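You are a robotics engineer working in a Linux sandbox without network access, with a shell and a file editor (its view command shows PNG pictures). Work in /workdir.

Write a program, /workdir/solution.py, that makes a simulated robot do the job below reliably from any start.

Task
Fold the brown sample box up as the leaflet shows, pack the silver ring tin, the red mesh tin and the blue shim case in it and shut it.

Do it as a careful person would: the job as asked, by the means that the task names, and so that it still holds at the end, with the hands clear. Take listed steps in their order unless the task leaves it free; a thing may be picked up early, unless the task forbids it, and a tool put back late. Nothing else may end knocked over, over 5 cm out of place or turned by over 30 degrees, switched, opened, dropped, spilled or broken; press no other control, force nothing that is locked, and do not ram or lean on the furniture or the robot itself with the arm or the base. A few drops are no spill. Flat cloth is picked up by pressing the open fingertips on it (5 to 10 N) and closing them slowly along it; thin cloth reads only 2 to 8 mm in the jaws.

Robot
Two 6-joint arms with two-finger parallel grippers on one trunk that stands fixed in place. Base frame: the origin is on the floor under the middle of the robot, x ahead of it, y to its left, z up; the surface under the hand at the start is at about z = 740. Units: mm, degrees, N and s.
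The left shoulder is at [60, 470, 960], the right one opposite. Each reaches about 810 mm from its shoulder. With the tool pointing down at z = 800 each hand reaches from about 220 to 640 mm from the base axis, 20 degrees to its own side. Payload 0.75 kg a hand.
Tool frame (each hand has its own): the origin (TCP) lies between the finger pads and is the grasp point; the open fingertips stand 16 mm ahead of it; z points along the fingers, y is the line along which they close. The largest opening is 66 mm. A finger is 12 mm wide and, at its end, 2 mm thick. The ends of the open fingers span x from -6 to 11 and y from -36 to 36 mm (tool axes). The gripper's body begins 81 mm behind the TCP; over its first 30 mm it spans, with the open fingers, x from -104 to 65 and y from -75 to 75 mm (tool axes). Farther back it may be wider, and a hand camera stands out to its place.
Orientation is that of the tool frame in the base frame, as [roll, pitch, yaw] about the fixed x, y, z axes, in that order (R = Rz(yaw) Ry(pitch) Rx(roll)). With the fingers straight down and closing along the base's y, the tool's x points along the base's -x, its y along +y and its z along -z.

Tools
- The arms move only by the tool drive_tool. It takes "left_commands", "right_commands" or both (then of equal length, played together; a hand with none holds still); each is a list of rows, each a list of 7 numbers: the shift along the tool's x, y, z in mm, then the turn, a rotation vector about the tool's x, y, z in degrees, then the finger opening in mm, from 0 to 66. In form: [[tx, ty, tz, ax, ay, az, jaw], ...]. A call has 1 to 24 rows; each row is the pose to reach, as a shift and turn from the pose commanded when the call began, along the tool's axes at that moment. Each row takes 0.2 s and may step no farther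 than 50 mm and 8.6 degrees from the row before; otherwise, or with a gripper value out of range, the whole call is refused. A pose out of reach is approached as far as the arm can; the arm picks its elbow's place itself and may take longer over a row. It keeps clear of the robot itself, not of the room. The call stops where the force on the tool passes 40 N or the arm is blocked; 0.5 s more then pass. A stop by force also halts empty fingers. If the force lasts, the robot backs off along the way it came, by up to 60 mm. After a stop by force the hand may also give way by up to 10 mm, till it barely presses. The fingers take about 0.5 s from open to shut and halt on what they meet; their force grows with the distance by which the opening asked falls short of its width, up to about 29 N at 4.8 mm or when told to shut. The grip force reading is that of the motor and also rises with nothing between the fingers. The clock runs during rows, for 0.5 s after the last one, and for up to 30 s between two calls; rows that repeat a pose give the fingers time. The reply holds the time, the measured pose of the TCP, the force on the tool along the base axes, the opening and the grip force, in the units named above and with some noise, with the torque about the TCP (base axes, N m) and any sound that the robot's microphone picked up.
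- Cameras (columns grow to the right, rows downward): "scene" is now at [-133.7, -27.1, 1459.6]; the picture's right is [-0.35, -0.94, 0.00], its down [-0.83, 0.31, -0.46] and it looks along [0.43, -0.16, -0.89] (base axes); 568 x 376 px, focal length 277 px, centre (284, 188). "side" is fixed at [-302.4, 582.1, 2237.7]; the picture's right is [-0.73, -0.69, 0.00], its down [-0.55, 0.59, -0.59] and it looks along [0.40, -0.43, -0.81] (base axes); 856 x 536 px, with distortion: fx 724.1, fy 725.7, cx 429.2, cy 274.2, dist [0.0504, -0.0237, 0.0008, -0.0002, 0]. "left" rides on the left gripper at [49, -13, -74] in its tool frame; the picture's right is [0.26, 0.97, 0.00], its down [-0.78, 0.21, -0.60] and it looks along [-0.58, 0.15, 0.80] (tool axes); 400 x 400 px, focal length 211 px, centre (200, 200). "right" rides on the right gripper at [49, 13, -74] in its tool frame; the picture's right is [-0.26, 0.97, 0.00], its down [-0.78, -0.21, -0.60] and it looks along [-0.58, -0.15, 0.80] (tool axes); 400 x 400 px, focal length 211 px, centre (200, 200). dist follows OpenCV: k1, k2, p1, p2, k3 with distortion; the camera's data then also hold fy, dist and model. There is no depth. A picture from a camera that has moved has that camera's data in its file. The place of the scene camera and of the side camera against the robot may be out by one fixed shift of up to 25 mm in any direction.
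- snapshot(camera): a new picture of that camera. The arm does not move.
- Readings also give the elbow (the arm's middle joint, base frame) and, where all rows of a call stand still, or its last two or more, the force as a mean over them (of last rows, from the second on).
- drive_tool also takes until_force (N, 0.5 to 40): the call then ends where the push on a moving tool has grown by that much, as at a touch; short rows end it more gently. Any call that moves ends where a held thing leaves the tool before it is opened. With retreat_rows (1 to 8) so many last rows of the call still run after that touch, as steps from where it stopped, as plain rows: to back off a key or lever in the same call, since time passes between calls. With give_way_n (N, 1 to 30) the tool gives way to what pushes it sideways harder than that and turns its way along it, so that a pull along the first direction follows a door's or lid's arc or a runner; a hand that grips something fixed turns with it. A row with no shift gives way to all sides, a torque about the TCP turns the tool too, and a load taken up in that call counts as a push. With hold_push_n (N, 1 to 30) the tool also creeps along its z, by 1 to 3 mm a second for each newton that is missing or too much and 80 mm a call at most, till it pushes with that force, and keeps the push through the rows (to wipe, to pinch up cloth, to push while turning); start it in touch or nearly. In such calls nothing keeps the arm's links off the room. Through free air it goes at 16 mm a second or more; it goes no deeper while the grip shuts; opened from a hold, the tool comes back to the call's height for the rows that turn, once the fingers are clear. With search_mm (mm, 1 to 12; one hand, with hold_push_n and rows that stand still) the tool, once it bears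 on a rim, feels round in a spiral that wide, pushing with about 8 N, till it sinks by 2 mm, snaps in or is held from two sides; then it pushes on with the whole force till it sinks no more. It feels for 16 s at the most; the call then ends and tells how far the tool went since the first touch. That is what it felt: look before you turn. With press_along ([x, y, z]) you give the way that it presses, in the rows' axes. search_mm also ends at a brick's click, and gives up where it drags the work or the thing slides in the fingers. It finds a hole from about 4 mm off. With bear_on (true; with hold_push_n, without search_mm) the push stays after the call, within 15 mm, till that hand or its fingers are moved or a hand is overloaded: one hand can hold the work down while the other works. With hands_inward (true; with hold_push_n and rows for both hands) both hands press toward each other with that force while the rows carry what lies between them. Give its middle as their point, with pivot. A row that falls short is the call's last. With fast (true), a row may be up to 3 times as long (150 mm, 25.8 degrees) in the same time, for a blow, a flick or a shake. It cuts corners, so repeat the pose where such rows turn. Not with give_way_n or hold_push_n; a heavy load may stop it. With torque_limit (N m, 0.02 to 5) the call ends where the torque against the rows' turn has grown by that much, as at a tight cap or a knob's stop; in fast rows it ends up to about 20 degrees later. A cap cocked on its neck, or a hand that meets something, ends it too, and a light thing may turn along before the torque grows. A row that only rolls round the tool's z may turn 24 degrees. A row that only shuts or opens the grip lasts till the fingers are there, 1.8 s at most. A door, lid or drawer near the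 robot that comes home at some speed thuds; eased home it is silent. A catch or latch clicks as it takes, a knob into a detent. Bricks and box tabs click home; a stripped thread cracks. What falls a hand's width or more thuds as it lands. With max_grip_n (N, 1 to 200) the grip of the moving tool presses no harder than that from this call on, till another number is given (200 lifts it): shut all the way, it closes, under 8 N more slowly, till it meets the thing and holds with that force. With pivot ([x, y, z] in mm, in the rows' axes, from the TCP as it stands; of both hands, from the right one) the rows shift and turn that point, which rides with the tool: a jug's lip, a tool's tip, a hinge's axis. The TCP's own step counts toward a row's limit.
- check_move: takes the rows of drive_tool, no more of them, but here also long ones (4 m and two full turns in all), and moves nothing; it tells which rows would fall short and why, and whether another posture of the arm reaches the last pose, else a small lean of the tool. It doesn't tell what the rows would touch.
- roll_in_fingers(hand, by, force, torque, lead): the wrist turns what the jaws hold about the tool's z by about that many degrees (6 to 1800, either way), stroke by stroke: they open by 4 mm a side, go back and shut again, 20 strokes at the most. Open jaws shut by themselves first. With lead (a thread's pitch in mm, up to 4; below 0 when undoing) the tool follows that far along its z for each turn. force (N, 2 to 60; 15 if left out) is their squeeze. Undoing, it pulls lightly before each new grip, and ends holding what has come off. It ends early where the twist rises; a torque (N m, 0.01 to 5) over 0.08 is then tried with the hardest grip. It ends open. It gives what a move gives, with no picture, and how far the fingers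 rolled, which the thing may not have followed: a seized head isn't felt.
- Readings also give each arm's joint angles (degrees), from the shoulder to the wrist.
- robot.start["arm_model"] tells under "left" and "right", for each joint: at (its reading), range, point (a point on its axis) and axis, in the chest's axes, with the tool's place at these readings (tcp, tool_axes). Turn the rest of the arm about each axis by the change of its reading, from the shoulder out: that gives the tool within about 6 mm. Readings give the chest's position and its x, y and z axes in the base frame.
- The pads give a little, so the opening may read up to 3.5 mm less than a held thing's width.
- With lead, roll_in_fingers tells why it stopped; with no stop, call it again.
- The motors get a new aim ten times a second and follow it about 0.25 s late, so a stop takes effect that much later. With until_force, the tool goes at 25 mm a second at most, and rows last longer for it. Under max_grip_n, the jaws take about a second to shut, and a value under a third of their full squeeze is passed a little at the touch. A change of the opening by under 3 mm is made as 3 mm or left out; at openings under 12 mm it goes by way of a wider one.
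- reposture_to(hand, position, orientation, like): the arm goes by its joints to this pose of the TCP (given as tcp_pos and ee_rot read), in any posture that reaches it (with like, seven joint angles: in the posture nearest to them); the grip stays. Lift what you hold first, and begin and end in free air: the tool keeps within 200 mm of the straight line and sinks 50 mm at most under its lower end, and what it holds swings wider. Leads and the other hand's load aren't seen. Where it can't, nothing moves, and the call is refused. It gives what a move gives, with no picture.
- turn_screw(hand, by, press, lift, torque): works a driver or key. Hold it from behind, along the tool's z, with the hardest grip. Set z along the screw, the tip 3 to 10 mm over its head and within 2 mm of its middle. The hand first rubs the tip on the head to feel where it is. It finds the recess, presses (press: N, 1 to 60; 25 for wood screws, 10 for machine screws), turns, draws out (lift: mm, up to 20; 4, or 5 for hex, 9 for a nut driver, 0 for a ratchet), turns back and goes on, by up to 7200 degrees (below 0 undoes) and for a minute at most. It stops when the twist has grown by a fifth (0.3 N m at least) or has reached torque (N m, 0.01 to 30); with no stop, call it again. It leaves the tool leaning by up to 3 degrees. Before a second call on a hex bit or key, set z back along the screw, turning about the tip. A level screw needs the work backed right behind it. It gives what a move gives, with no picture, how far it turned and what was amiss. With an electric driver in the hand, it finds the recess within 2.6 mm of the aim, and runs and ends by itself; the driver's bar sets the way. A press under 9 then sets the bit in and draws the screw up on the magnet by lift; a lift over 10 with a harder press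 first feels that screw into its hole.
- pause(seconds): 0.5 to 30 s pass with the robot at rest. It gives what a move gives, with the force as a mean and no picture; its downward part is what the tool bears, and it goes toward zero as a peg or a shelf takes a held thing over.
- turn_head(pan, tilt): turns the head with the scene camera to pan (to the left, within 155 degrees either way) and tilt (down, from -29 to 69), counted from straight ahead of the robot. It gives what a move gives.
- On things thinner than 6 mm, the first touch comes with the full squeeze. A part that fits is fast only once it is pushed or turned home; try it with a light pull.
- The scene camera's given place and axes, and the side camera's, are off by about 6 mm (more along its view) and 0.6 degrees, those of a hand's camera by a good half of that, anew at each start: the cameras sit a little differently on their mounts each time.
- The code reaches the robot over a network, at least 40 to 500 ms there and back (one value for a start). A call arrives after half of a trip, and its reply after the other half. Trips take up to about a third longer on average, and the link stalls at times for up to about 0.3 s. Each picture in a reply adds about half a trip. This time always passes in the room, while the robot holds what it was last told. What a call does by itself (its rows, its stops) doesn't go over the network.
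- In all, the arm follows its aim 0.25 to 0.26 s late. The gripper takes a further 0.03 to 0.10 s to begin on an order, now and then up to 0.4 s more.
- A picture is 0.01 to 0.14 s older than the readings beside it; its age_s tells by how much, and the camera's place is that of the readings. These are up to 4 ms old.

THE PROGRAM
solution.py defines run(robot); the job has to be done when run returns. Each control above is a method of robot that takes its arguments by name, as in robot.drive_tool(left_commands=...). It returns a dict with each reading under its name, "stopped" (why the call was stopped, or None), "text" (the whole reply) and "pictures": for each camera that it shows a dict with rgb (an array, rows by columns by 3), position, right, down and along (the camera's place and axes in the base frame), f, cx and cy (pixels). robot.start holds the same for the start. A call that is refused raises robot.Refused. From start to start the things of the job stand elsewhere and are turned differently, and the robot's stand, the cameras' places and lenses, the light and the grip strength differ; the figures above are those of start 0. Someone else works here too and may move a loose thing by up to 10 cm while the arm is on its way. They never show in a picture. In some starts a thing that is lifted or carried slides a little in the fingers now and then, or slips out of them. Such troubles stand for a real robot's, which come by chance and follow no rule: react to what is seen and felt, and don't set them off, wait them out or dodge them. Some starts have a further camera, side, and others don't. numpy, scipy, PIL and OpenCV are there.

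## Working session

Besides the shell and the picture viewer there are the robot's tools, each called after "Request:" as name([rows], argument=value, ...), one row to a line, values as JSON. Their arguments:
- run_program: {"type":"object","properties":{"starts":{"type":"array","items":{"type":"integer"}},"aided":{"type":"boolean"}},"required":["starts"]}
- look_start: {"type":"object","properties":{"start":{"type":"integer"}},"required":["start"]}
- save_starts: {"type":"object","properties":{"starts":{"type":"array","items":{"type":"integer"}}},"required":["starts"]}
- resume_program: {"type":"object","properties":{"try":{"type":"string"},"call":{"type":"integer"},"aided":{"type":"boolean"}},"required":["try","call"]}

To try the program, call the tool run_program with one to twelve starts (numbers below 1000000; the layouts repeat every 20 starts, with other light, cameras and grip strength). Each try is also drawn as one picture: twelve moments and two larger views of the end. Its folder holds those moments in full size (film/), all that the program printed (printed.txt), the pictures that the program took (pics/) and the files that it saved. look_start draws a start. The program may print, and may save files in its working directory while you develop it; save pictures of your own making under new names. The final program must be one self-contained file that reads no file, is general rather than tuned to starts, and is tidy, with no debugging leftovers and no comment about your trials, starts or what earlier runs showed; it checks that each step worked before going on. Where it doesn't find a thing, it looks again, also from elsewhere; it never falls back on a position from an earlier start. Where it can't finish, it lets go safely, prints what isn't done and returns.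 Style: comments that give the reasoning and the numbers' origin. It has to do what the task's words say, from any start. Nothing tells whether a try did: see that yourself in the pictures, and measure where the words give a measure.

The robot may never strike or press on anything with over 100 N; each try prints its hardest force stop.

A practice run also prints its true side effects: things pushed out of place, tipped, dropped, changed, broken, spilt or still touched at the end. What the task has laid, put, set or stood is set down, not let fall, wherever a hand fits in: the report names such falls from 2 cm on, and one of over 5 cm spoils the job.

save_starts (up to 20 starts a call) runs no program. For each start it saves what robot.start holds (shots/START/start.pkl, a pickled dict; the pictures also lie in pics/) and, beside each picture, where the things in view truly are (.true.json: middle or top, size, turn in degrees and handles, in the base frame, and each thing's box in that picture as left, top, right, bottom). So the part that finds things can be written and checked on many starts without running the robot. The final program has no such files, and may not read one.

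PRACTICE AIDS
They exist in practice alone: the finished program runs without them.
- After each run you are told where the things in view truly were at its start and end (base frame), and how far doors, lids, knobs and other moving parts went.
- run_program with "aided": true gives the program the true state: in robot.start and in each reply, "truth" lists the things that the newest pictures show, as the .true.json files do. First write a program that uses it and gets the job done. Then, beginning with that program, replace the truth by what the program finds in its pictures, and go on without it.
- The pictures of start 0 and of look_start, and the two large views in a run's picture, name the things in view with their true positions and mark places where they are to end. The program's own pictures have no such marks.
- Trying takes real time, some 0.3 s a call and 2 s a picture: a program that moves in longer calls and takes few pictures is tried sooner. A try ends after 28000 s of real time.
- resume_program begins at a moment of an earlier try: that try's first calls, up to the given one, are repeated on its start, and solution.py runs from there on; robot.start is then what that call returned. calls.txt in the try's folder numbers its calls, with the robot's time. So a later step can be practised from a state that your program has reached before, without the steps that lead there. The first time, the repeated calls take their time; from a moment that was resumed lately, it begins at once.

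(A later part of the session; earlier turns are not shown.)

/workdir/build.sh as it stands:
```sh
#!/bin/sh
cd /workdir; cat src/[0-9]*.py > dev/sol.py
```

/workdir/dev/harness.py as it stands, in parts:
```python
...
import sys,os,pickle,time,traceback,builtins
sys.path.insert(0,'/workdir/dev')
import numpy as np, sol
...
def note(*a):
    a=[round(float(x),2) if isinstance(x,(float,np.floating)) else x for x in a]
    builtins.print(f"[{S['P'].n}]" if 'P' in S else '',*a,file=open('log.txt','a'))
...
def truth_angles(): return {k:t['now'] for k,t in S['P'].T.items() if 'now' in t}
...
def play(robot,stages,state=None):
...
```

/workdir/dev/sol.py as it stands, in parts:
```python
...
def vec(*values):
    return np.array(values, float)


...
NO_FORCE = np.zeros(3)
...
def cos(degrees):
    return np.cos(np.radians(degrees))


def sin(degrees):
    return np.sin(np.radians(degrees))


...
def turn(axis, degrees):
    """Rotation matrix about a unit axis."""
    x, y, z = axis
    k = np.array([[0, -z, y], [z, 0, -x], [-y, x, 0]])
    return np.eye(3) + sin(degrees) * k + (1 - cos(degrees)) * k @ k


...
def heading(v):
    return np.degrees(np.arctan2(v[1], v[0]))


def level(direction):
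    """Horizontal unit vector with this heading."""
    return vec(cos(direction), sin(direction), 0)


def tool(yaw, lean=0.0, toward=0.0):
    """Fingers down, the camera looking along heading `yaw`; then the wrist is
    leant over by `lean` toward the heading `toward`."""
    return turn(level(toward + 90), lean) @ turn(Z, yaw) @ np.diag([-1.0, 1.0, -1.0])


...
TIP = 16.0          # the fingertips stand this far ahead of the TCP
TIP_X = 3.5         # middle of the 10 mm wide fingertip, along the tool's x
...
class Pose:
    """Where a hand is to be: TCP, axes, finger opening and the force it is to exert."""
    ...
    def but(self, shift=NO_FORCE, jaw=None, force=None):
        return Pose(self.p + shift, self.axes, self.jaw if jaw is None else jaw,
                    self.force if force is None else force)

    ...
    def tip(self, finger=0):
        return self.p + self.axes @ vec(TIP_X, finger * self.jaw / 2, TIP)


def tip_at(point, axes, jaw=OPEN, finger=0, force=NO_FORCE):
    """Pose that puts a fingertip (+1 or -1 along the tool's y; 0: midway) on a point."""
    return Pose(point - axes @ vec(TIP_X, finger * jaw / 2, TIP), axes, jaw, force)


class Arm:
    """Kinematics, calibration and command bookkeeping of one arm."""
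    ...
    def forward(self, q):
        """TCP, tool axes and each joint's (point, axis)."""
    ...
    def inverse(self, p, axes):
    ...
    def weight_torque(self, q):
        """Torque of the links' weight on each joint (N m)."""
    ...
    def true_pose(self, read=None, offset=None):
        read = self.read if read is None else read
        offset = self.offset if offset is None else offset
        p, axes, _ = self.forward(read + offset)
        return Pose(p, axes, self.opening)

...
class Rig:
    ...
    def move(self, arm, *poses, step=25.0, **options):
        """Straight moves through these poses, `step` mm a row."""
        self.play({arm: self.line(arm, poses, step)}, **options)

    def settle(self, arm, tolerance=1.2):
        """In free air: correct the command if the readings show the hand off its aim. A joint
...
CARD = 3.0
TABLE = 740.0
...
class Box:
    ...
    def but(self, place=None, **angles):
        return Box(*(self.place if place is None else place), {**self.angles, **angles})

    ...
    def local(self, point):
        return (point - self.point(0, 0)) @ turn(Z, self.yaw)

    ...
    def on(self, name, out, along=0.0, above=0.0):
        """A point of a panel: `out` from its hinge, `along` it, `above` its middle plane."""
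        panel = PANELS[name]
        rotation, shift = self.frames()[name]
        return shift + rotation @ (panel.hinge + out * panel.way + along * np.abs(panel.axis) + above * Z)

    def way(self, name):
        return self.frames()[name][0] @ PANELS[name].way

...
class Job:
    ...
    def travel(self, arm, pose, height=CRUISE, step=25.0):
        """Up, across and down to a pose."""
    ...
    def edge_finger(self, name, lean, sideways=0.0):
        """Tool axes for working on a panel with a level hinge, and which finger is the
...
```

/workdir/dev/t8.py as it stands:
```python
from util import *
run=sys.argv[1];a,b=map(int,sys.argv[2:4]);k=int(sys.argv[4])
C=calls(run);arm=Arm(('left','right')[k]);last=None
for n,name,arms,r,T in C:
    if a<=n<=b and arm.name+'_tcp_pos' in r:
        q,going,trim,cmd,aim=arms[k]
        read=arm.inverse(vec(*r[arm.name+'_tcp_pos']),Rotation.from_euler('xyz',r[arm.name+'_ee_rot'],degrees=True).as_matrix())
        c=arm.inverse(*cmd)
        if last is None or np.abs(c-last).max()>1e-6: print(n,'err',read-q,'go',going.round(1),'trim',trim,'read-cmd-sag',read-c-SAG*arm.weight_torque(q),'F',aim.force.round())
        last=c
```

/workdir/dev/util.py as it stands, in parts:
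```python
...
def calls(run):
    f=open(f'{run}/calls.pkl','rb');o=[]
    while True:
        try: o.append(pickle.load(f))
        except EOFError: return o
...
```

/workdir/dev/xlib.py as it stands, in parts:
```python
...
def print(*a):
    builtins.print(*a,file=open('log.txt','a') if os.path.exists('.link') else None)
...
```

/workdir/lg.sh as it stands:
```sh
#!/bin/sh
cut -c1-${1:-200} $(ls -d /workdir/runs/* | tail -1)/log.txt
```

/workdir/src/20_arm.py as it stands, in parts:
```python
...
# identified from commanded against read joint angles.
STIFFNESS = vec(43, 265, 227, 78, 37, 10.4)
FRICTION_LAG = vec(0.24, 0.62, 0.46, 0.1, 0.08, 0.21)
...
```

Request:
resume_program(try="runs/014_start0", call=110, aided=true)

```text
start 0: the program ran to its end; ended at 282 s after 19 calls; force stops 0; side effects: sample box is still touched; picture: runs/018_start0/film.png
truly, at the start (base frame, mm): brown sample box middle [336.0, -141.0, 741.0], turned -76.0 degrees; silver ring tin middle [269.0, 116.0, 749.0], turned -93.0 degrees; brown sample box inside top [338.0, -141.0, 743.0], turned -76.0 degrees; red mesh tin middle [301.0, -361.0, 749.0], turned -104.0 degrees; blue shim case middle [430.0, 79.0, 749.0], turned -66.0 degrees; brown sample box left back ear middle [398.0, -10.0, 741.0], turned to 0.0 degrees (shut 90.0, open 0.0); brown sample box left side middle [310.0, -31.0, 741.0], turned to 0.0 degrees (shut 90.0, open 0.0); brown sample box left lid wing middle [486.0, 1.0, 741.0], turned to 0.0 degrees (shut 90.0, open 0.0); brown sample box left front ear middle [220.0, -53.0, 741.0], turned to -0.0 degrees (shut 90.0, open 0.0); brown sample box back wall middle [425.0, -120.0, 741.0], turned to -0.0 degrees (shut 90.0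, open 0.0); brown sample box right side middle [363.0, -251.0, 741.0], turned to 0.0 degrees (shut 90.0, open 0.0); brown sample box right back ear middle [450.0, -230.0, 741.0], turned to 0.0 degrees (shut 90.0, open 0.0); brown sample box lid middle [508.0, -100.0, 741.0], turned to -0.0 degrees (shut 90.0, open 0.0); brown sample box right front ear middle [272.0, -273.0, 741.0], turned to -0.0 degrees (shut 90.0, open 0.0); brown sample box front wall middle [248.0, -162.0, 741.0], turned to -0.0 degrees (shut 90.0, open 0.0); brown sample box wall top middle [224.0, -168.0, 741.0], turned to -0.0 degrees (shut 90.0, open 0.0)
truly, at the end (base frame, mm): brown sample box middle [410.0, -49.0, 741.0], turned -88.0 degrees; silver ring tin middle [255.0, 152.0, 749.0], turned -48.0 degrees; brown sample box inside top [412.0, -49.0, 743.0], turned -88.0 degrees; red mesh tin middle [301.0, -361.0, 749.0], turned -104.0 degrees; blue shim case middle [345.0, 144.0, 749.0], turned -91.0 degrees; brown sample box right side middle [415.0, -162.0, 741.0], turned to 0.0 degrees (shut 90.0, open 0.0); brown sample box left side middle [406.0, 64.0, 742.0], turned to 0.0 degrees (shut 90.0, open 0.0); brown sample box right front ear middle [322.0, -165.0, 742.0], turned to 0.0 degrees (shut 90.0, open 0.0); brown sample box front wall middle [320.0, -52.0, 742.0], turned to 0.0 degrees (shut 90.0, open 0.0); brown sample box back wall middle [501.0, -46.0, 741.0], turned to 0.0 degrees (shut 90.0, open 0.0); brown sample box wall top middle [295.0, -53.0, 742.0], turned to -0.0 degrees (shut 90.0, open 0.0); brown sample box left front ear middle [313.0, 60.0, 742.0], turned to 0.0 degrees (shut 90.0, open 0.0); brown sample box left back ear middle [496.0, 67.0, 742.0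], turned to 0.0 degrees (shut 90.0, open 0.0); brown sample box right back ear middle [505.0, -159.0, 742.0], turned to 0.0 degrees (shut 90.0, open 0.0); brown sample box inner wall middle [270.0, -54.0, 742.0], turned to -0.0 degrees (shut 90.0, open 0.0); brown sample box lid middle [586.0, -43.0, 742.0], turned to -0.0 degrees (shut 90.0, open 0.0)
truly, parts that move: brown sample box left back ear turns from 90 (shut) to 0 (open) degrees: 0 at the start, 0 to 0 on the way, 0 at the end; brown sample box left side turns from 90 (shut) to 0 (open) degrees: 0 at the start, 0 to 0 on the way, 0 at the end; brown sample box left lid wing turns from 90 (shut) to 0 (open) degrees: 0 at the start, 0 to 0 on the way, 0 at the end; brown sample box left front ear turns from 90 (shut) to 0 (open) degrees: -0 at the start, -0 to -0 on the way, 0 at the end; brown sample box back wall turns from 90 (shut) to 0 (open) degrees: -0 at the start, -0 to -0 on the way, 0 at the end; brown sample box right side turns from 90 (shut) to 0 (open) degrees: 0 at the start, 0 to 10.6 on the way, 0 at the end; brown sample box right back ear turns from 90 (shut) to 0 (open) degrees: 0 at the start, 0 to 0 on the way, 0 at the end; brown sample box lid turns from 90 (shut) to 0 (open) degrees: -0 at the start, -0 to -0 on the way, -0 at the end
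```

```bash
cd /workdir; ./lg.sh
```

```text
[115] locate [-0.3 -1.3  0.3] [414.3 -48.9   2.9] 0.96 151 T[411, -50, 741] 2 t0 
[115] === saved held call 115 t 260.1 T[411, -50, 741] 2 t0 
[116] hover [ -17.8 -140.     7.4] [-3.2 -0.4  3.7] T[411, -50, 741] 2 t0 
[118] settled [ -13.4 -138.9    8.6] [-3.4 -1.5  1.3] T[411, -50, 741] 2 t0 
[119] down [ -13.3 -139.     0.4] [-4.7 -2.   4.8] T[411, -50, 741] 2 t0 
[120] push [ -15.7 -134.1    0.8] [ -5.5 -17.9   3.2] T[411, -50, 741] 2 t0 
[121] (1, 2, 3.5) [ -16.4 -133.8    1.5] [  5.4 -14.   -6.3] T[411, -49, 741] 2 t0 
[122] (5, 8) [ -16.6 -133.4    2.6] [  7.9 -14.6  -6.9] T[410, -49, 741] 2 t0 rs=3
[123] (12, 16) [ -16.8 -132.9    8.6] [  2.  -15.5  -7.2] T[410, -49, 741] 2 t0 rs=11
[124] (20, 25) [-40.4 -95.5  19.9] [-1.   0.1 -5.2] T[410, -49, 741] 2 t0 
[125] (30, 35) [-38.4 -96.9  24.5] [ 0.3 -0.6 -5.5] T[410, -49, 741] 2 t0 
[126] (40, 45) [-36.7 -96.1  28. ] [-2.2 -1.3 -4.2] T[410, -49, 741] 2 t0 
[127] (50, 55) [-35.7 -93.8  30.8] [-1.2 -1.2 -5.2] T[410, -49, 741] 2 t0 
[128] (60, 65) [-33.8 -91.9  33.7] [-1.4 -0.  -3.9] T[410, -49, 741] 2 t0 
[129] === saved k1 call 129 t 281.4 T[410, -49, 741] 2 t0 
```

```bash
cd /workdir; cat > solution.py <<'E'
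import sys; sys.path.insert(0,'/workdir/dev')
from harness import *
def trial(j,lean,N,T=1.5,along=-15,down=1,angles=(1,2,3.5,5,7,9,11,13,15,17,19,21,24,27,30,34,38,42,46,50)):
    arm=j.right;rig=j.rig;name='right side';axes,finger=j.edge_finger(name,lean);jaw=40
    flat=j.box;outward=flat.way(name);radius=42.7;edge=flat.on(name,radius,along,-CARD/2);R=turn(Z,flat.yaw)
    def sh(*t):
        p=flat.local(arm.true_pose().tip(finger));a=truth_angles()[name];o,z=-p[1]-91.5,p[2]-1.5
        r=o*cos(a)+z*sin(a)
        note(*t,'a',a,'u %.1f r %.1f h %.1f'%(p[0],r,z*cos(a)-o*sin(a)),vec(*rig.reply['right_wrist_force'])@R);return r
    beside=tip_at(edge+4*outward,axes,jaw,finger);note('--- lean',lean,'N',N)
    j.travel(arm,beside.but(9*Z),height=TABLE+60)
    rig.settle(arm)
    rig.move(arm,beside.but(-1*Z),step=3);sh('down')
    bench=arm.true_pose().tip(finger)[2]
    pivot=edge-radius*outward+(bench-TABLE)*Z
    rig.play({arm:[tip_at(pivot+radius*outward,axes,jaw,finger,-f*N*outward-down*Z) for f in(.2,.4,.6,.8,1,1,1)]});sh('push')
    def P(a):
        r=cos(a)*outward+sin(a)*Z;t=cos(a)*Z-sin(a)*outward
        return tip_at(pivot+radius*r,axes,jaw,finger,-N*r+min(a/2,T+0.02*a)*t)
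    for a in angles:
        rig.play({arm:[P(a)]})
        if sh(a)<34: break
    rig.move(arm, arm.aim.but(force=NO_FORCE), tip_at(edge + 14 * outward + 32 * Z, axes, jaw, finger), step=6);sh('off')
def k1(j):
    for lean,N in((30,10),(12,7),(0,7),(45,7)):
        trial(j,lean,N)
        if truth_angles()['right side']>3: break
def run(robot): play(robot,[k1],'/workdir/runs/018_start0/state_held.pkl')
E
```

```text
(no output)
```

Request:
resume_program(try="runs/018_start0", call=115, aided=true)

```text
start 0: the program ran to its end; ended at 349 s after 64 calls; force stops 0; side effects: sample box is still touched; picture: runs/019_start0/film.png
truly, at the start (base frame, mm): brown sample box middle [336.0, -141.0, 741.0], turned -76.0 degrees; silver ring tin middle [269.0, 116.0, 749.0], turned -93.0 degrees; brown sample box inside top [338.0, -141.0, 743.0], turned -76.0 degrees; red mesh tin middle [301.0, -361.0, 749.0], turned -104.0 degrees; blue shim case middle [430.0, 79.0, 749.0], turned -66.0 degrees; brown sample box left back ear middle [398.0, -10.0, 741.0], turned to 0.0 degrees (shut 90.0, open 0.0); brown sample box left side middle [310.0, -31.0, 741.0], turned to 0.0 degrees (shut 90.0, open 0.0); brown sample box left lid wing middle [486.0, 1.0, 741.0], turned to 0.0 degrees (shut 90.0, open 0.0); brown sample box left front ear middle [220.0, -53.0, 741.0], turned to -0.0 degrees (shut 90.0, open 0.0); brown sample box back wall middle [425.0, -120.0, 741.0], turned to -0.0 degrees (shut 90.0, open 0.0); brown sample box right side middle [363.0, -251.0, 741.0], turned to 0.0 degrees (shut 90.0, open 0.0); brown sample box right back ear middle [450.0, -230.0, 741.0], turned to 0.0 degrees (shut 90.0, open 0.0); brown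 sample box lid middle [508.0, -100.0, 741.0], turned to -0.0 degrees (shut 90.0, open 0.0); brown sample box right front ear middle [272.0, -273.0, 741.0], turned to -0.0 degrees (shut 90.0, open 0.0); brown sample box front wall middle [248.0, -162.0, 741.0], turned to -0.0 degrees (shut 90.0, open 0.0); brown sample box wall top middle [224.0, -168.0, 741.0], turned to -0.0 degrees (shut 90.0, open 0.0)
truly, at the end (base frame, mm): brown sample box middle [410.0, -48.0, 741.0], turned -88.0 degrees; silver ring tin middle [255.0, 152.0, 749.0], turned -48.0 degrees; brown sample box inside top [411.0, -48.0, 743.0], turned -88.0 degrees; red mesh tin middle [301.0, -361.0, 749.0], turned -104.0 degrees; blue shim case middle [345.0, 144.0, 749.0], turned -91.0 degrees; brown sample box right side middle [414.0, -160.0, 749.0], turned to 19.0 degrees (shut 90.0, open 0.0); brown sample box left side middle [405.0, 65.0, 742.0], turned to 0.0 degrees (shut 90.0, open 0.0); brown sample box front wall middle [319.0, -52.0, 742.0], turned to 0.0 degrees (shut 90.0, open 0.0); brown sample box back wall middle [500.0, -45.0, 741.0], turned to 0.0 degrees (shut 90.0, open 0.0); brown sample box right front ear middle [321.0, -164.0, 749.0], turned to 0.0 degrees (shut 90.0, open 0.0); brown sample box wall top middle [294.0, -53.0, 742.0], turned to -0.0 degrees (shut 90.0, open 0.0); brown sample box right back ear middle [504.0, -157.0, 748.0], turned to 0.0 degrees (shut 90.0, open 0.0); brown sample box left front ear middle [313.0, 61.0, 742.0], turned to 0.0 degrees (shut 90.0, open 0.0); brown sample box left back ear middle [495.0, 68.0, 742.0], turned to 0.0 degrees (shut 90.0, open 0.0); brown sample box inner wall middle [270.0, -54.0, 742.0], turned to -0.0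 degrees (shut 90.0, open 0.0); brown sample box lid middle [586.0, -42.0, 741.0], turned to -0.0 degrees (shut 90.0, open 0.0)
truly, parts that move: brown sample box left back ear turns from 90 (shut) to 0 (open) degrees: 0 at the start, 0 to 0 on the way, 0 at the end; brown sample box left side turns from 90 (shut) to 0 (open) degrees: 0 at the start, 0 to 0 on the way, 0 at the end; brown sample box left lid wing turns from 90 (shut) to 0 (open) degrees: 0 at the start, 0 to 0 on the way, 0 at the end; brown sample box left front ear turns from 90 (shut) to 0 (open) degrees: -0 at the start, -0 to -0 on the way, 0 at the end; brown sample box back wall turns from 90 (shut) to 0 (open) degrees: -0 at the start, -0 to -0 on the way, 0 at the end; brown sample box right side turns from 90 (shut) to 0 (open) degrees: 0 at the start, 0 to 44.4 on the way, 19 at the end; brown sample box right back ear turns from 90 (shut) to 0 (open) degrees: 0 at the start, 0 to 0 on the way, 0 at the end; brown sample box lid turns from 90 (shut) to 0 (open) degrees: -0 at the start, -0 to -0 on the way, -0 at the end
```

```bash
cd /workdir; ./lg.sh
```

```text
[115] --- lean 30 N 10
[119] down a 0.0 u -14.8 r 47.7 h -0.9 [-5.7 -4.   7.6]
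[120] push a -0.0 u -16.4 r 42.7 h -0.7 [ -5.6 -19.5   7.9]
[121] 1 a 0.2 u -16.5 r 42.5 h -0.8 [ -2.  -17.    0.6]
[122] 2 a 0.2 u -16.7 r 42.3 h -0.8 [ -1.3 -16.8  -2.8]
[123] 3.5 a 0.5 u -16.8 r 42.3 h -0.8 [  1.3 -16.3  -4.5]
[124] 5 a 0.8 u -16.7 r 42.2 h -0.9 [  1.3 -15.7  -5.9]
[125] 7 a 1.1 u -16.9 r 42.0 h -0.8 [  2.3 -16.1  -6.7]
[126] 9 a 3.1 u -16.9 r 41.7 h -0.6 [  4.1 -14.4  -7. ]
[127] 11 a 5.1 u -17.0 r 41.5 h -0.9 [  3.3 -14.8  -8.9]
[128] 13 a 7.3 u -16.9 r 41.5 h -0.7 [  4.  -14.3  -7. ]
[129] 15 a 9.5 u -16.9 r 41.6 h -0.5 [  3.5 -13.6  -7.5]
[130] 17 a 9.9 u -17.2 r 41.6 h -0.2 [  2.  -14.6  -6.6]
[131] 19 a 0.0 u -40.5 r 5.8 h 14.6 [-1.2  1.1 -4.7]
[132] off a 0.0 u -14.4 r 57.0 h 30.4 [ 6.9  3.5 -4.5]
[132] --- lean 12 N 7
[135] down a 0.0 u -12.6 r 46.2 h -0.6 [-3.6 -1.   2.6]
[136] push a -0.0 u -16.0 r 41.3 h -0.7 [ -3.3 -13.8   6.3]
[137] 1 a 0.0 u -16.1 r 41.3 h -0.8 [ -5.1 -15.2   0.3]
[138] 2 a 0.1 u -16.0 r 41.3 h -0.8 [ -3.8 -14.   -1.4]
[139] 3.5 a 0.7 u -16.1 r 41.4 h -0.8 [  0.3 -12.5  -5.6]
[140] 5 a 1.8 u -16.2 r 41.6 h -0.8 [  0.9 -11.5  -6.3]
[141] 7 a 3.2 u -15.9 r 41.6 h -0.6 [ 3.8 -8.5 -5.9]
[142] 9 a 4.1 u -16.4 r 41.4 h -0.7 [ 4.7 -9.2 -6.4]
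[143] 11 a 5.3 u -16.0 r 41.4 h -0.8 [ 5.6 -8.3 -7.2]
[144] 13 a 6.4 u -15.9 r 41.3 h -0.7 [  2.8 -10.   -7.9]
[145] 15 a 9.6 u -16.3 r 41.4 h -0.3 [ 2.2 -9.5 -6.7]
[146] 17 a 11.0 u -16.1 r 41.3 h -0.8 [ 2.6 -9.9 -6.7]
[147] 19 a 0.0 u -30.4 r 13.3 h 15.5 [ 0.1 -0.7 -5.4]
[148] off a 0.0 u -15.0 r 57.1 h 29.2 [ 6.9  4.8 -4.1]
[148] --- lean 0 N 7
[152] down a -0.0 u -13.7 r 45.4 h 1.4 [-8.  -4.1  8.4]
[153] push a -0.0 u -25.2 r 15.2 h 5.0 [-2.3 -2.5  0.3]
[154] 1 a -0.0 u -26.1 r 14.3 h 5.0 [-0.5 -0.6 -2.2]
[155] off a 0.0 u -16.1 r 56.4 h 27.8 [ 7.3  5.4 -3.9]
[155] --- lean 45 N 7
[157] down a 0.0 u -15.3 r 47.0 h -0.9 [-6.4 -3.5  7.7]
[158] push a -0.0 u -17.8 r 41.5 h -0.5 [ -3.2 -13.3   2.2]
[159] 1 a 0.0 u -17.8 r 41.5 h -0.5 [ -1.2 -12.7  -3.2]
[160] 2 a 0.0 u -18.7 r 41.5 h -0.4 [  1.1 -10.4  -6.9]
[161] 3.5 a 0.1 u -18.7 r 41.7 h 0.5 [  2.7 -10.6  -7.1]
[162] 5 a 0.6 u -18.7 r 41.6 h 0.6 [  4.3 -11.6  -5.9]
[163] 7 a 1.6 u -18.7 r 41.5 h 0.8 [  3.4 -10.9  -6.5]
[164] 9 a 2.6 u -18.8 r 41.3 h 0.6 [  5.4 -10.4  -6.4]
[165] 11 a 6.1 u -18.8 r 41.4 h 0.9 [ 3.4 -9.2 -6. ]
[166] 13 a 7.7 u -18.5 r 41.3 h 0.8 [ 6.2 -9.9 -6.5]
[167] 15 a 9.3 u -18.5 r 41.1 h 0.8 [  7.2 -10.7  -7.4]
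[168] 17 a 11.3 u -18.6 r 41.4 h 0.8 [  6.8 -10.   -8.2]
[169] 19 a 12.0 u -18.6 r 41.4 h 0.8 [ 7.8 -8.8 -7.3]
[170] 21 a 13.6 u -18.8 r 41.3 h 1.0 [  6.5 -10.1  -7.3]
[171] 24 a 16.2 u -18.6 r 41.1 h 1.0 [ 6.  -9.9 -7.5]
[172] 27 a 18.8 u -18.8 r 41.3 h 1.2 [ 3.2 -9.  -7.2]
[173] 30 a 21.0 u -18.8 r 41.1 h 1.3 [  2.6 -10.2  -5.9]
[174] 34 a 24.7 u -18.9 r 41.1 h 1.2 [ -0.4 -12.8  -4.3]
[175] 38 a 27.4 u -18.8 r 41.3 h 1.6 [ -0.5 -12.6  -4.1]
[176] 42 a 32.4 u -18.8 r 41.1 h 1.8 [ -3.2 -12.2  -2.1]
[177] 46 a 39.0 u -18.6 r 41.3 h 1.9 [ -3.6 -13.8  -0.8]
[178] 50 a 44.4 u -18.5 r 41.3 h 1.9 [ -4.2 -11.6   0.3]
[179] off a 19.0 u -16.5 r 64.5 h 10.7 [ 5.9  2.5 -4.9]
[179] === saved k1 call 179 t 349.2 T[410, -48, 741] 2 t0 rs=19
```

```bash
cd /workdir; python3 dev/t8.py runs/019_start0 126 131 1;python3 dev/t8.py runs/019_start0 142 147 1; python3 - <<'E'
import sys;sys.path.insert(0,'dev')
from util import *
C=calls('runs/019_start0');arm=Arm('right')
for n,name,arms,r,T in C:
    if 126<=n<=131 or 143<=n<=147: print(n,r['time_s'],arm.inverse(*arms[1][3]),r['left_wrist_force'],r['left_tcp_pos'],r['right_opening'],r['right_grip_force'],T['brown sample box']['tilt'],T['right side']['centre'],r.get('sounds'),r.get('stopped'))
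print(r.keys())
E
```

```text
126 err [ 0.36  0.59 -0.35 -0.53  0.12 -0.  ] go [ 1.  -1.  -0.9 -1.   1.   1. ] trim [ 0.    0.    0.    0.11 -0.28  0.  ] read-cmd-sag [-4.75  1.41  0.51 -1.39 -0.47 -0.29] F [-1. 10.  0.]
127 err [ 0.37  0.6  -0.3  -0.44  0.08 -0.09] go [ 1. -1. -1. -1.  1.  1.] trim [ 0.    0.    0.    0.11 -0.27  0.  ] read-cmd-sag [-4.75  1.39  0.58 -1.29 -0.49 -0.38] F [-1. 10. -0.]
128 err [ 0.28  0.6  -0.31 -0.31  0.17 -0.13] go [ 1. -1. -1. -1.  1.  1.] trim [ 0.    0.    0.    0.11 -0.27  0.  ] read-cmd-sag [-4.83  1.36  0.58 -1.13 -0.37 -0.41] F [-1. 10. -1.]
129 err [ 0.33  0.48 -0.24 -0.6   0.05  0.12] go [ 1. -1. -1. -1.  1.  1.] trim [ 0.    0.    0.    0.1  -0.26  0.  ] read-cmd-sag [-4.77  1.21  0.62 -1.42 -0.46 -0.15] F [-1. 10. -1.]
130 err [ 0.39  0.59 -0.29 -0.88  0.04  0.19] go [ 1. -1. -1. -1.  1.  1.] trim [ 0.    0.    0.    0.1  -0.25  0.  ] read-cmd-sag [-4.7   1.28  0.55 -1.68 -0.44 -0.08] F [-1. 10. -1.]
131 err [ 5.25  0.13 -0.52  0.29  0.55  0.07] go [ 1. -1. -1. -1.  1.  1.] trim [ 0.    0.    0.    0.1  -0.25  0.  ] read-cmd-sag [ 0.18  0.79  0.31 -0.49  0.09 -0.2 ] F [-1. 10. -1.]
142 err [ 0.51  0.55 -0.22 -0.71 -0.19  0.39] go [ 1. -1. -1. -1.  1.  1.] trim [ 0.  0.  0.  0. -0.  0.] read-cmd-sag [-3.18  1.4   0.69 -1.33  0.57  0.22] F [-0.  7.  1.]
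143 err [ 0.51  0.63 -0.18 -0.74 -0.42  0.46] go [ 1. -1. -1. -1.  1.  1.] trim [ 0.  0.  0.  0. -0.  0.] read-cmd-sag [-3.19  1.46  0.72 -1.36  0.35  0.3 ] F [-0.  7.  0.]
144 err [ 0.47  0.69 -0.15 -0.71 -0.5   0.39] go [ 1. -1. -1. -1.  1.  1.] trim [ 0.  0.  0.  0. -0.  0.] read-cmd-sag [-3.24  1.5   0.73 -1.33  0.28  0.22] F [-0.  7.  0.]
145 err [ 0.46  0.54 -0.17 -0.68 -0.2   0.22] go [ 1. -1. -1. -1.  1.  1.] trim [ 0.  0.  0.  0. -0.  0.] read-cmd-sag [-3.26  1.32  0.7  -1.3   0.58  0.05] F [-0.  7. -0.]
146 err [ 0.4   0.65 -0.14 -0.64 -0.32  0.11] go [ 1. -1. -1. -1.  1.  1.] trim [ 0.  0.  0.  0. -0.  0.] read-cmd-sag [-3.32  1.41  0.71 -1.25  0.46 -0.06] F [-0.  7. -0.]
147 err [ 3.81 -0.08 -0.33  0.48 -0.56 -0.03] go [ 1. -1. -1. -1.  1.  1.] trim [ 0.  0.  0.  0. -0.  0.] read-cmd-sag [ 0.09  0.67  0.51 -0.13  0.22 -0.2 ] F [-0.  7. -1.]
126 277.8 [ 33.29  31.76 105.71  52.84  39.01 -13.16] [2.9, 4.1, 26.2] [401.2, -20.4, 757.1] 42.3 7.0 0 [415.0, -162.0, 743.0] None None
127 278.8 [ 33.33  31.59 105.67  52.6   39.1  -12.86] [2.2, 5.2, 26.0] [401.2, -20.3, 757.1] 42.3 7.5 0 [415.0, -162.0, 743.0] None None
128 279.8 [ 33.37  31.43 105.64  52.37  39.2  -12.56] [3.3, 4.5, 25.1] [401.1, -20.2, 757.1] 42.1 7.2 0 [415.0, -162.0, 744.0] None None
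129 280.8 [ 33.41  31.27 105.63  52.13  39.29 -12.24] [2.8, 4.6, 25.9] [401.1, -20.2, 757.1] 41.9 6.2 0 [415.0, -161.0, 745.0] None None
130 281.7 [ 33.45  31.12 105.61  51.9   39.38 -11.93] [3.2, 4.8, 25.4] [401.1, -20.2, 757.2] 41.9 5.7 0 [415.0, -161.0, 745.0] None None
131 282.7 [ 33.49  30.97 105.59  51.66  39.47 -11.6 ] [4.2, 3.6, 23.5] [401.0, -20.3, 757.2] 39.8 0.1 0 [415.0, -162.0, 742.0] None None
143 300.4 [39.61 33.09 97.08 17.91 42.32 23.87] [2.7, 5.1, 25.5] [400.9, -20.2, 757.1] 41.9 5.7 0 [415.0, -162.0, 743.0] None None
144 301.4 [39.65 32.95 97.03 17.83 42.52 24.  ] [3.3, 5.0, 24.9] [400.8, -20.1, 757.1] 41.7 5.5 0 [415.0, -161.0, 744.0] None None
145 302.4 [39.69 32.82 96.98 17.76 42.72 24.13] [2.2, 6.1, 25.8] [400.8, -20.1, 757.2] 41.6 5.1 0 [414.0, -161.0, 745.0] None None
146 303.4 [39.74 32.69 96.93 17.68 42.92 24.26] [2.2, 6.6, 25.7] [400.8, -20.1, 757.2] 41.4 4.8 0 [414.0, -161.0, 746.0] None None
147 304.3 [39.79 32.56 96.86 17.61 43.13 24.41] [2.4, 4.8, 24.5] [400.7, -20.2, 757.2] 39.8 0.1 0 [414.0, -162.0, 742.0] None None
dict_keys(['stopped', 'time_s', 'left_tcp_pos', 'left_ee_rot', 'left_wrist_force', 'left_ft_torque', 'left_opening', 'left_grip_force', 'left_joint angles', 'left_elbow', 'right_tcp_pos', 'right_ee_rot', 'right_wrist_force', 'right_ft_torque', 'right_opening', 'right_grip_force', 'right_joint angles', 'right_elbow', "right joints allow a turn about the tool's z of", 'chest position', 'chest axes', 'head pan, tilt'])
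```

```bash
cd /workdir; cat > dev/t9.py <<'E'
from util import *
for runs in (['runs/014_start0','runs/016_start0','runs/019_start0'],['runs/013_start6'],['runs/013_start15']):
  for k in (0,1):
    arm=Arm(('left','right')[k]);D=[];TT=[];G=[]
    for run in runs:
      for n,name,arms,r,T in calls(run):
        if name!='drive_tool' or n<4: continue
        q,going,trim,cmd,aim=arms[k]
        read=arm.inverse(vec(*r[arm.name+'_tcp_pos']),Rotation.from_euler('xyz',r[arm.name+'_ee_rot'],degrees=True).as_matrix())
        c=arm.inverse(*cmd);p,ax,L=arm.forward(read);F=vec(*r[arm.name+'_wrist_force']);M=vec(*r[arm.name+'_ft_torque'])
        TT.append([np.cross(a,p-o)@F/1000+a@M for o,a in L]);D.append(read-c);G.append(arm.weight_torque(read))
    D,TT,G=map(np.array,(D,TT,G));o=''
    for i in range(6):
        A=np.stack([TT[:,i],G[:,i],1+0*G[:,i]],1);x=np.linalg.lstsq(A,D[:,i],rcond=None)[0]
        o+=f'| K {57.3/x[0]:.0f} sag {x[1]:.3f} c {x[2]:.2f} rms {np.std(A@x-D[:,i]):.2f} rng {np.ptp(TT[:,i]):.1f}'
    print(runs[0][-7:],arm.name,len(D),o)
E
python3 dev/t9.py
```

```text
_start0 left 194 | K 87 sag 0.000 c -0.02 rms 0.22 rng 5.5| K 243 sag 0.006 c 0.99 rms 0.32 rng 18.1| K 283 sag 0.005 c 0.40 rms 0.19 rng 12.2| K 46 sag 0.069 c 0.06 rms 0.20 rng 1.1| K 269 sag -1.717 c 0.20 rms 0.29 rng 5.9| K 21 sag 0.000 c -0.02 rms 0.24 rng 0.3
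_start0 right 194 | K 79 sag 0.000 c -0.05 rms 0.34 rng 7.9| K 142 sag 0.094 c 0.23 rms 0.34 rng 8.5| K 304 sag 0.092 c 0.21 rms 0.17 rng 7.7| K 97 sag 0.501 c -0.10 rms 0.24 rng 2.6| K 277 sag 0.656 c 0.03 rms 0.25 rng 5.5| K 43 sag 0.000 c 0.06 rms 0.28 rng 0.3
_start6 left 33 | K 100 sag 0.000 c -0.05 rms 0.19 rng 1.3| K 2414 sag -0.008 c 0.76 rms 0.30 rng 3.4| K 571 sag 0.029 c 0.46 rms 0.26 rng 6.2| K 141 sag 1.918 c -0.05 rms 0.15 rng 0.5| K 1369 sag -0.232 c 0.15 rms 0.21 rng 4.6| K 27 sag 0.000 c -0.07 rms 0.25 rng 0.3
_start6 right 33 | K 75 sag 0.000 c -0.10 rms 0.21 rng 0.7| K 134 sag -0.085 c 1.00 rms 0.26 rng 1.9| K 323 sag -0.041 c 0.41 rms 0.25 rng 4.9| K 223 sag 4.512 c -0.05 rms 0.11 rng 0.7| K 3269 sag 0.762 c 0.11 rms 0.23 rng 3.1| K 34 sag 0.000 c 0.05 rms 0.25 rng 0.3
start15 left 28 | K 176 sag 0.000 c 0.03 rms 0.19 rng 1.3| K -3573 sag -0.014 c 1.09 rms 0.50 rng 4.3| K 372 sag 0.228 c -0.36 rms 0.39 rng 7.3| K 355 sag -3.113 c 0.01 rms 0.11 rng 0.4| K -5624 sag 0.423 c 0.07 rms 0.33 rng 5.9| K 16 sag 0.000 c 0.05 rms 0.16 rng 0.3
start15 right 28 | K 250 sag 0.000 c 0.01 rms 0.19 rng 0.8| K 142 sag -0.127 c 0.97 rms 0.29 rng 1.6| K 295 sag 0.184 c -0.12 rms 0.10 rng 4.8| K 77 sag -0.470 c -0.02 rms 0.14 rng 0.6| K 11082 sag 0.526 c -0.08 rms 0.14 rng 2.9| K 38 sag 0.000 c 0.12 rms 0.18 rng 0.3
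```

```bash
cd /workdir; sed -i 's/STIFFNESS = vec(43,/STIFFNESS = vec(75,/' src/20_arm.py; ./build.sh
python3 - <<'E'
s=open('/workdir/solution.py').read()
s=s.replace("min(a/2,T+0.02*a)*t","min(0.4*a,T)*t").replace("T=1.5","T=4.5").replace("angles=(1,2,3.5,5,7,9,11,13,15,17,19,21,24,27,30,34,38,42,46,50)","angles=(1,2,3.5,5,7,9,11,13,15,18,21,24,27,30,34,38,42,46,50)")
s=s.replace("((30,10),(12,7),(0,7),(45,7))","((12,12),(30,12),(45,12))").replace("@R);return r","@R,rig.reply['right_grip_force']);return r")
s=s.replace("def k1(j):","def k1(j):\n    j.rig.move(j.left,j.left.aim.but(force=6*level(j.box.yaw-90)-24*Z))")
open('/workdir/solution.py','w').write(s)
E
```

```text
(no output)
```

Request:
resume_program(try="runs/018_start0", call=115, aided=true)

```text
start 0: the program ran to its end; ended at 292 s after 25 calls; force stops 0; side effects: sample box is still touched; picture: runs/020_start0/film.png
truly, at the start (base frame, mm): brown sample box middle [336.0, -141.0, 741.0], turned -76.0 degrees; silver ring tin middle [269.0, 116.0, 749.0], turned -93.0 degrees; brown sample box inside top [338.0, -141.0, 743.0], turned -76.0 degrees; red mesh tin middle [301.0, -361.0, 749.0], turned -104.0 degrees; blue shim case middle [430.0, 79.0, 749.0], turned -66.0 degrees; brown sample box left back ear middle [398.0, -10.0, 741.0], turned to 0.0 degrees (shut 90.0, open 0.0); brown sample box left side middle [310.0, -31.0, 741.0], turned to 0.0 degrees (shut 90.0, open 0.0); brown sample box left lid wing middle [486.0, 1.0, 741.0], turned to 0.0 degrees (shut 90.0, open 0.0); brown sample box left front ear middle [220.0, -53.0, 741.0], turned to -0.0 degrees (shut 90.0, open 0.0); brown sample box back wall middle [425.0, -120.0, 741.0],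 turned to -0.0 degrees (shut 90.0, open 0.0); brown sample box right side middle [363.0, -251.0, 741.0], turned to 0.0 degrees (shut 90.0, open 0.0); brown sample box right back ear middle [450.0, -230.0, 741.0], turned to 0.0 degrees (shut 90.0, open 0.0); brown sample box lid middle [508.0, -100.0, 741.0], turned to -0.0 degrees (shut 90.0, open 0.0); brown sample box right front ear middle [272.0, -273.0, 741.0], turned to -0.0 degrees (shut 90.0, open 0.0); brown sample box front wall middle [248.0, -162.0, 741.0], turned to -0.0 degrees (shut 90.0, open 0.0); brown sample box wall top middle [224.0, -168.0, 741.0], turned to -0.0 degrees (shut 90.0, open 0.0)
truly, at the end (base frame, mm): brown sample box middle [411.0, -48.0, 741.0], turned -87.0 degrees; silver ring tin middle [255.0, 152.0, 749.0], turned -48.0 degrees; brown sample box inside top [413.0, -48.0, 743.0], turned -87.0 degrees; red mesh tin middle [301.0, -361.0, 749.0], turned -104.0 degrees; blue shim case middle [345.0, 144.0, 749.0], turned -91.0 degrees; brown sample box right side middle [417.0, -161.0, 745.0], turned to 9.7 degrees (shut 90.0, open 0.0); brown sample box left side middle [406.0, 65.0, 742.0], turned to 0.0 degrees (shut 90.0, open 0.0); brown sample box right front ear middle [324.0, -165.0, 745.0], turned to 0.0 degrees (shut 90.0, open 0.0); brown sample box front wall middle [321.0, -53.0, 742.0], turned to 0.0 degrees (shut 90.0, open 0.0); brown sample box back wall middle [502.0, -44.0, 741.0], turned to 0.0 degrees (shut 90.0, open 0.0); brown sample box right back ear middle [507.0, -157.0, 745.0], turned to 0.0 degrees (shut 90.0, open 0.0); brown sample box wall top middle [296.0, -54.0, 742.0], turned to -0.0 degrees (shut 90.0, open 0.0); brown sample box left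 front ear middle [313.0, 60.0, 742.0], turned to 0.0 degrees (shut 90.0, open 0.0); brown sample box left back ear middle [496.0, 69.0, 742.0], turned to 0.0 degrees (shut 90.0, open 0.0); brown sample box inner wall middle [271.0, -55.0, 742.0], turned to -0.0 degrees (shut 90.0, open 0.0); brown sample box lid middle [587.0, -40.0, 741.0], turned to -0.0 degrees (shut 90.0, open 0.0)
truly, parts that move: brown sample box left back ear turns from 90 (shut) to 0 (open) degrees: 0 at the start, 0 to 0 on the way, 0 at the end; brown sample box left side turns from 90 (shut) to 0 (open) degrees: 0 at the start, 0 to 0 on the way, 0 at the end; brown sample box left lid wing turns from 90 (shut) to 0 (open) degrees: 0 at the start, 0 to 0 on the way, 0 at the end; brown sample box left front ear turns from 90 (shut) to 0 (open) degrees: -0 at the start, -0 to -0 on the way, 0 at the end; brown sample box back wall turns from 90 (shut) to 0 (open) degrees: -0 at the start, -0 to -0 on the way, 0 at the end; brown sample box right side turns from 90 (shut) to 0 (open) degrees: 0 at the start, 0 to 30.5 on the way, 9.7 at the end; brown sample box right back ear turns from 90 (shut) to 0 (open) degrees: 0 at the start, 0 to 0 on the way, 0 at the end; brown sample box lid turns from 90 (shut) to 0 (open) degrees: -0 at the start, -0 to -0 on the way, -0 at the end
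```

```bash
cd /workdir; ./lg.sh
```

```text
[116] --- lean 12 N 12
[120] down a 0.0 u -14.7 r 47.4 h -1.3 [-8.7 -5.   6.9] 0.9
[121] push a -0.0 u -14.5 r 42.3 h -1.2 [ -4.3 -15.9   7. ] 5.9
[122] 1 a 0.0 u -14.4 r 42.2 h -1.2 [ -6.2 -16.4   2.7] 6.5
[123] 2 a 0.4 u -14.5 r 42.1 h -1.2 [ -6.5 -16.9  -0.2] 6.9
[124] 3.5 a 0.6 u -14.4 r 42.0 h -1.4 [ -5.6 -14.9  -3.6] 7.1
[125] 5 a 1.3 u -14.4 r 41.9 h -1.3 [ -5.6 -17.1  -3.5] 7.2
[126] 7 a 1.7 u -14.4 r 41.9 h -1.4 [  1.4 -12.1  -6. ] 6.2
[127] 9 a 2.1 u -14.4 r 41.8 h -1.3 [  1.  -12.   -7.1] 6.3
[128] 11 a 3.8 u -13.9 r 41.9 h -1.1 [  2.2 -11.8  -7.5] 7.4
[129] 13 a 5.8 u -13.5 r 41.6 h -1.2 [  2.7 -12.4  -6.5] 7.3
[130] 15 a 6.5 u -13.6 r 41.6 h -1.0 [  0.8 -13.4  -8.3] 7.9
[131] 18 a 9.4 u -13.5 r 41.6 h -1.1 [  2.6 -12.4  -7.9] 7.5
[132] 21 a 13.1 u -13.4 r 41.7 h -0.8 [  0.4 -13.8  -8.1] 6.2
[133] 24 a 14.2 u -13.3 r 41.5 h -1.0 [  1.3 -13.2  -7.9] 6.4
[134] 27 a 17.1 u -13.3 r 41.5 h -0.8 [ -0.1 -13.   -7. ] 6.2
[135] 30 a 18.9 u -13.5 r 41.6 h -0.8 [ -1.  -13.8  -7.5] 5.7
[136] 34 a 22.9 u -13.3 r 41.8 h -0.6 [  0.6 -13.7  -6.6] 5.6
[137] 38 a 26.3 u -13.4 r 41.7 h -0.6 [ -0.6 -14.1  -4.9] 6.1
[138] 42 a 30.5 u -13.2 r 41.6 h -0.5 [ -1.8 -13.9  -3.1] 6.0
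[139] 46 a 9.7 u -29.9 r 6.3 h 26.9 [ 0.3 -1.1 -3.5] 0.0
[140] off a 9.7 u -15.0 r 61.0 h 18.7 [ 7.   4.5 -3.6] 0.0
[140] === saved k1 call 140 t 292.2 T[411, -48, 741] 3 t0 rs=10
```

```bash
cd /workdir; cat > solution.py <<'E'
import sys; sys.path.insert(0,'/workdir/dev')
from harness import *
def trial(j,lean,N,mode,T=5.5,along=-15,down=2,angles=((1,2,3.5),(5,7),(9,11),(13,15),(18,21),(24,27),(30,34),(38,42),(46,50))):
    arm=j.right;rig=j.rig;name='right side';axes,finger=j.edge_finger(name,lean)
    flat=j.box;outward=flat.way(name);radius=42.7;edge=flat.on(name,radius,along,-CARD/2);R=turn(Z,flat.yaw)
    jaw=0;pt=vec(TIP_X,-finger*2,TIP);rise=4*sin(lean)
    if mode=='x':
        axes=tool(heading(outward),lean,heading(outward));pt=vec(8.5,0,TIP);rise=10*sin(lean)
    if mode=='open': jaw=40;pt=vec(TIP_X,finger*20,TIP);rise=2*sin(lean)
    def at(p,f=NO_FORCE): return Pose(p-axes@pt,axes,jaw,f)
    def tip(): t=arm.true_pose();return t.p+t.axes@pt
    def sh(*t):
        p=flat.local(tip());a=truth_angles()[name];o,z=-p[1]-91.5,p[2]-1.5
        r=o*cos(a)+z*sin(a)
        note(*t,'a',a,'u %.1f r %.1f h %.1f'%(p[0],r,z*cos(a)-o*sin(a)),vec(*rig.reply['right_wrist_force'])@R,rig.reply['right_grip_force']);return r
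    beside=at(edge+4*outward+rise*Z);note('--- lean',lean,'N',N,mode)
    j.travel(arm,beside.but(9*Z),height=TABLE+60)
    rig.settle(arm)
    rig.move(arm,beside.but(-2*Z),step=3);sh('down')
    bench=tip()[2]
    pivot=edge-radius*outward+(bench-TABLE)*Z
    rig.play({arm:[at(pivot+radius*outward,-f*N*outward-down*Z) for f in(.2,.4,.6,.8,1,1,1)]});sh('push')
    def P(a):
        r=cos(a)*outward+sin(a)*Z;t=cos(a)*Z-sin(a)*outward
        return at(pivot+radius*r,-N*r+min(0.5*a,T)*t)
    for A in angles:
        rig.play({arm:[P(a) for a in A]})
        if sh(A)<34: break
    rig.move(arm, arm.aim.but(force=NO_FORCE), at(edge + 14 * outward + 32 * Z), step=6);sh('off')
def k1(j):
    j.rig.move(j.left,j.left.aim.but(force=4*level(j.box.yaw-90)-24*Z))
    for lean,N,m in((24,8,'shut'),(5,8,'x'),(45,8,'open')):
        trial(j,lean,N,m)
        if truth_angles()['right side']>3: break
def run(robot): play(robot,[k1],'/workdir/runs/018_start0/state_held.pkl')
E
```

```text
(no output)
```

Request:
resume_program(try="runs/018_start0", call=115, aided=true)

```text
start 0: the program ran to its end; ended at 321 s after 31 calls; force stops 0; side effects: sample box is still touched; picture: runs/021_start0/film.png
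truly, at the start (base frame, mm): brown sample box middle [336.0, -141.0, 741.0], turned -76.0 degrees; silver ring tin middle [269.0, 116.0, 749.0], turned -93.0 degrees; brown sample box inside top [338.0, -141.0, 743.0], turned -76.0 degrees; red mesh tin middle [301.0, -361.0, 749.0], turned -104.0 degrees; blue shim case middle [430.0, 79.0, 749.0], turned -66.0 degrees; brown sample box left back ear middle [398.0, -10.0, 741.0], turned to 0.0 degrees (shut 90.0, open 0.0); brown sample box left side middle [310.0, -31.0, 741.0], turned to 0.0 degrees (shut 90.0, open 0.0); brown sample box left lid wing middle [486.0, 1.0, 741.0], turned to 0.0 degrees (shut 90.0, open 0.0); brown sample box left front ear middle [220.0, -53.0, 741.0], turned to -0.0 degrees (shut 90.0, open 0.0); brown sample box back wall middle [425.0, -120.0, 741.0], turned to -0.0 degrees (shut 90.0, open 0.0); brown sample box right side middle [363.0, -251.0, 741.0], turned to 0.0 degrees (shut 90.0, open 0.0); brown sample box right back ear middle [450.0, -230.0, 741.0], turned to 0.0 degrees (shut 90.0, open 0.0); brown sample box lid middle [508.0, -100.0, 741.0], turned to -0.0 degrees (shut 90.0, open 0.0); brown sample box right front ear middle [272.0, -273.0, 741.0], turned to -0.0 degrees (shut 90.0, open 0.0); brown sample box front wall middle [248.0, -162.0, 741.0], turned to -0.0 degrees (shut 90.0, open 0.0); brown sample box wall top middle [224.0, -168.0, 741.0], turned to -0.0 degrees (shut 90.0, open 0.0)
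truly, at the end (base frame, mm): brown sample box middle [411.0, -49.0, 741.0], turned -88.0 degrees; silver ring tin middle [255.0, 152.0, 749.0], turned -48.0 degrees; brown sample box inside top [412.0, -49.0, 743.0], turned -88.0 degrees; red mesh tin middle [301.0, -361.0, 749.0], turned -104.0 degrees; blue shim case middle [345.0, 144.0, 749.0], turned -91.0 degrees; brown sample box right side middle [415.0, -162.0, 745.0], turned to 8.4 degrees (shut 90.0, open 0.0); brown sample box left side middle [406.0, 64.0, 742.0], turned to 0.0 degrees (shut 90.0, open 0.0); brown sample box front wall middle [320.0, -53.0, 742.0], turned to 0.0 degrees (shut 90.0, open 0.0); brown sample box back wall middle [501.0, -45.0, 741.0], turned to 0.0 degrees (shut 90.0, open 0.0); brown sample box right front ear middle [323.0, -165.0, 745.0], turned to 0.0 degrees (shut 90.0, open 0.0); brown sample box wall top middle [295.0, -54.0, 742.0], turned to -0.0 degrees (shut 90.0, open 0.0); brown sample box right back ear middle [505.0, -157.0, 745.0], turned to 0.0 degrees (shut 90.0, open 0.0); brown sample box left front ear middle [313.0, 60.0, 742.0], turned to 0.0 degrees (shut 90.0, open 0.0); brown sample box left back ear middle [496.0, 68.0, 742.0], turned to 0.0 degrees (shut 90.0, open 0.0); brown sample box inner wall middle [271.0, -55.0, 742.0], turned to -0.0 degrees (shut 90.0, open 0.0); brown sample box lid middle [587.0, -41.0, 741.0], turned to -0.0 degrees (shut 90.0, open 0.0)
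truly, parts that move: brown sample box left back ear turns from 90 (shut) to 0 (open) degrees: 0 at the start, 0 to 0 on the way, 0 at the end; brown sample box left side turns from 90 (shut) to 0 (open) degrees: 0 at the start, 0 to 0 on the way, 0 at the end; brown sample box left lid wing turns from 90 (shut) to 0 (open) degrees: 0 at the start, 0 to 0 on the way, 0 at the end; brown sample box left front ear turns from 90 (shut) to 0 (open) degrees: -0 at the start, -0 to -0 on the way, 0 at the end; brown sample box back wall turns from 90 (shut) to 0 (open) degrees: -0 at the start, -0 to -0 on the way, 0 at the end; brown sample box right side turns from 90 (shut) to 0 (open) degrees: 0 at the start, 0 to 27.3 on the way, 8.4 at the end; brown sample box right back ear turns from 90 (shut) to 0 (open) degrees: 0 at the start, 0 to 0 on the way, 0 at the end; brown sample box lid turns from 90 (shut) to 0 (open) degrees: -0 at the start, -0 to -0 on the way, -0 at the end
```

```bash
cd /workdir; ./lg.sh
```

```text
[116] --- lean 24 N 8 shut
[119] down a 0.0 u -16.3 r 47.1 h -0.6 [-2.4 -1.9  4.9] 22.5
[120] push a 0.0 u -16.8 r 41.8 h -0.7 [ -3.3 -10.7   6.4] 22.5
[121] (1, 2, 3.5) a 1.3 u -16.8 r 41.5 h -0.8 [ 3.2 -7.6 -6.5] 22.6
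[122] (5, 7) a 0.8 u -18.7 r 34.2 h 6.7 [ 0.5 -1.2 -4.2] 23.0
[123] (9, 11) a 0.8 u -23.0 r 21.4 h 13.9 [-1.1 -0.7 -4. ] 23.0
[124] off a 0.8 u -16.1 r 56.8 h 28.4 [ 6.1  3.3 -5.1] 22.3
[124] --- lean 5 N 8 x
[129] down a 0.8 u -13.7 r 46.4 h -1.4 [-5.2 -4.2  4.2] 22.6
[130] push a 0.7 u -13.0 r 43.0 h -1.0 [ -5.1 -13.7   4.9] 22.4
[131] (1, 2, 3.5) a 0.4 u -13.1 r 35.9 h 3.8 [ 1.9 -0.5 -4.7] 22.6
[132] (5, 7) a 0.4 u -19.8 r 20.2 h 10.9 [-0.2 -0.5 -4.5] 23.0
[133] off a 0.4 u -14.8 r 56.6 h 30.1 [ 5.8  4.4 -4.9] 23.3
[133] --- lean 45 N 8 open
[137] down a 0.4 u -14.9 r 46.9 h -0.9 [-7.3 -4.2  8.4] 0.0
[138] push a 0.2 u -16.3 r 41.6 h -0.4 [-1.5 -8.5  1.1] 2.6
[139] (1, 2, 3.5) a 0.5 u -18.4 r 41.0 h 1.2 [ 2.3 -8.5 -5.7] 4.5
[140] (5, 7) a 5.5 u -18.4 r 41.3 h 1.3 [ 5.8 -9.1 -7.6] 3.4
[141] (9, 11) a 12.2 u -18.5 r 41.2 h 1.7 [ 2.6 -8.8 -7.3] 3.4
[142] (13, 15) a 13.9 u -18.2 r 41.4 h 1.7 [ 3.7 -8.  -7.7] 3.8
[143] (18, 21) a 18.6 u -18.1 r 41.1 h 1.7 [ 3.4 -8.4 -8.2] 4.0
[144] (24, 27) a 27.3 u -18.4 r 41.4 h 1.8 [ 3.4 -8.7 -7. ] 3.5
[145] (30, 34) a 8.4 u -30.8 r 17.8 h 26.4 [-2.3 -0.7 -5. ] 0.0
[146] off a 8.4 u -14.7 r 60.2 h 21.1 [ 6.2  3.3 -5. ] 0.1
[146] === saved k1 call 146 t 320.4 T[411, -49, 741] 2 t0 rs=8
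```

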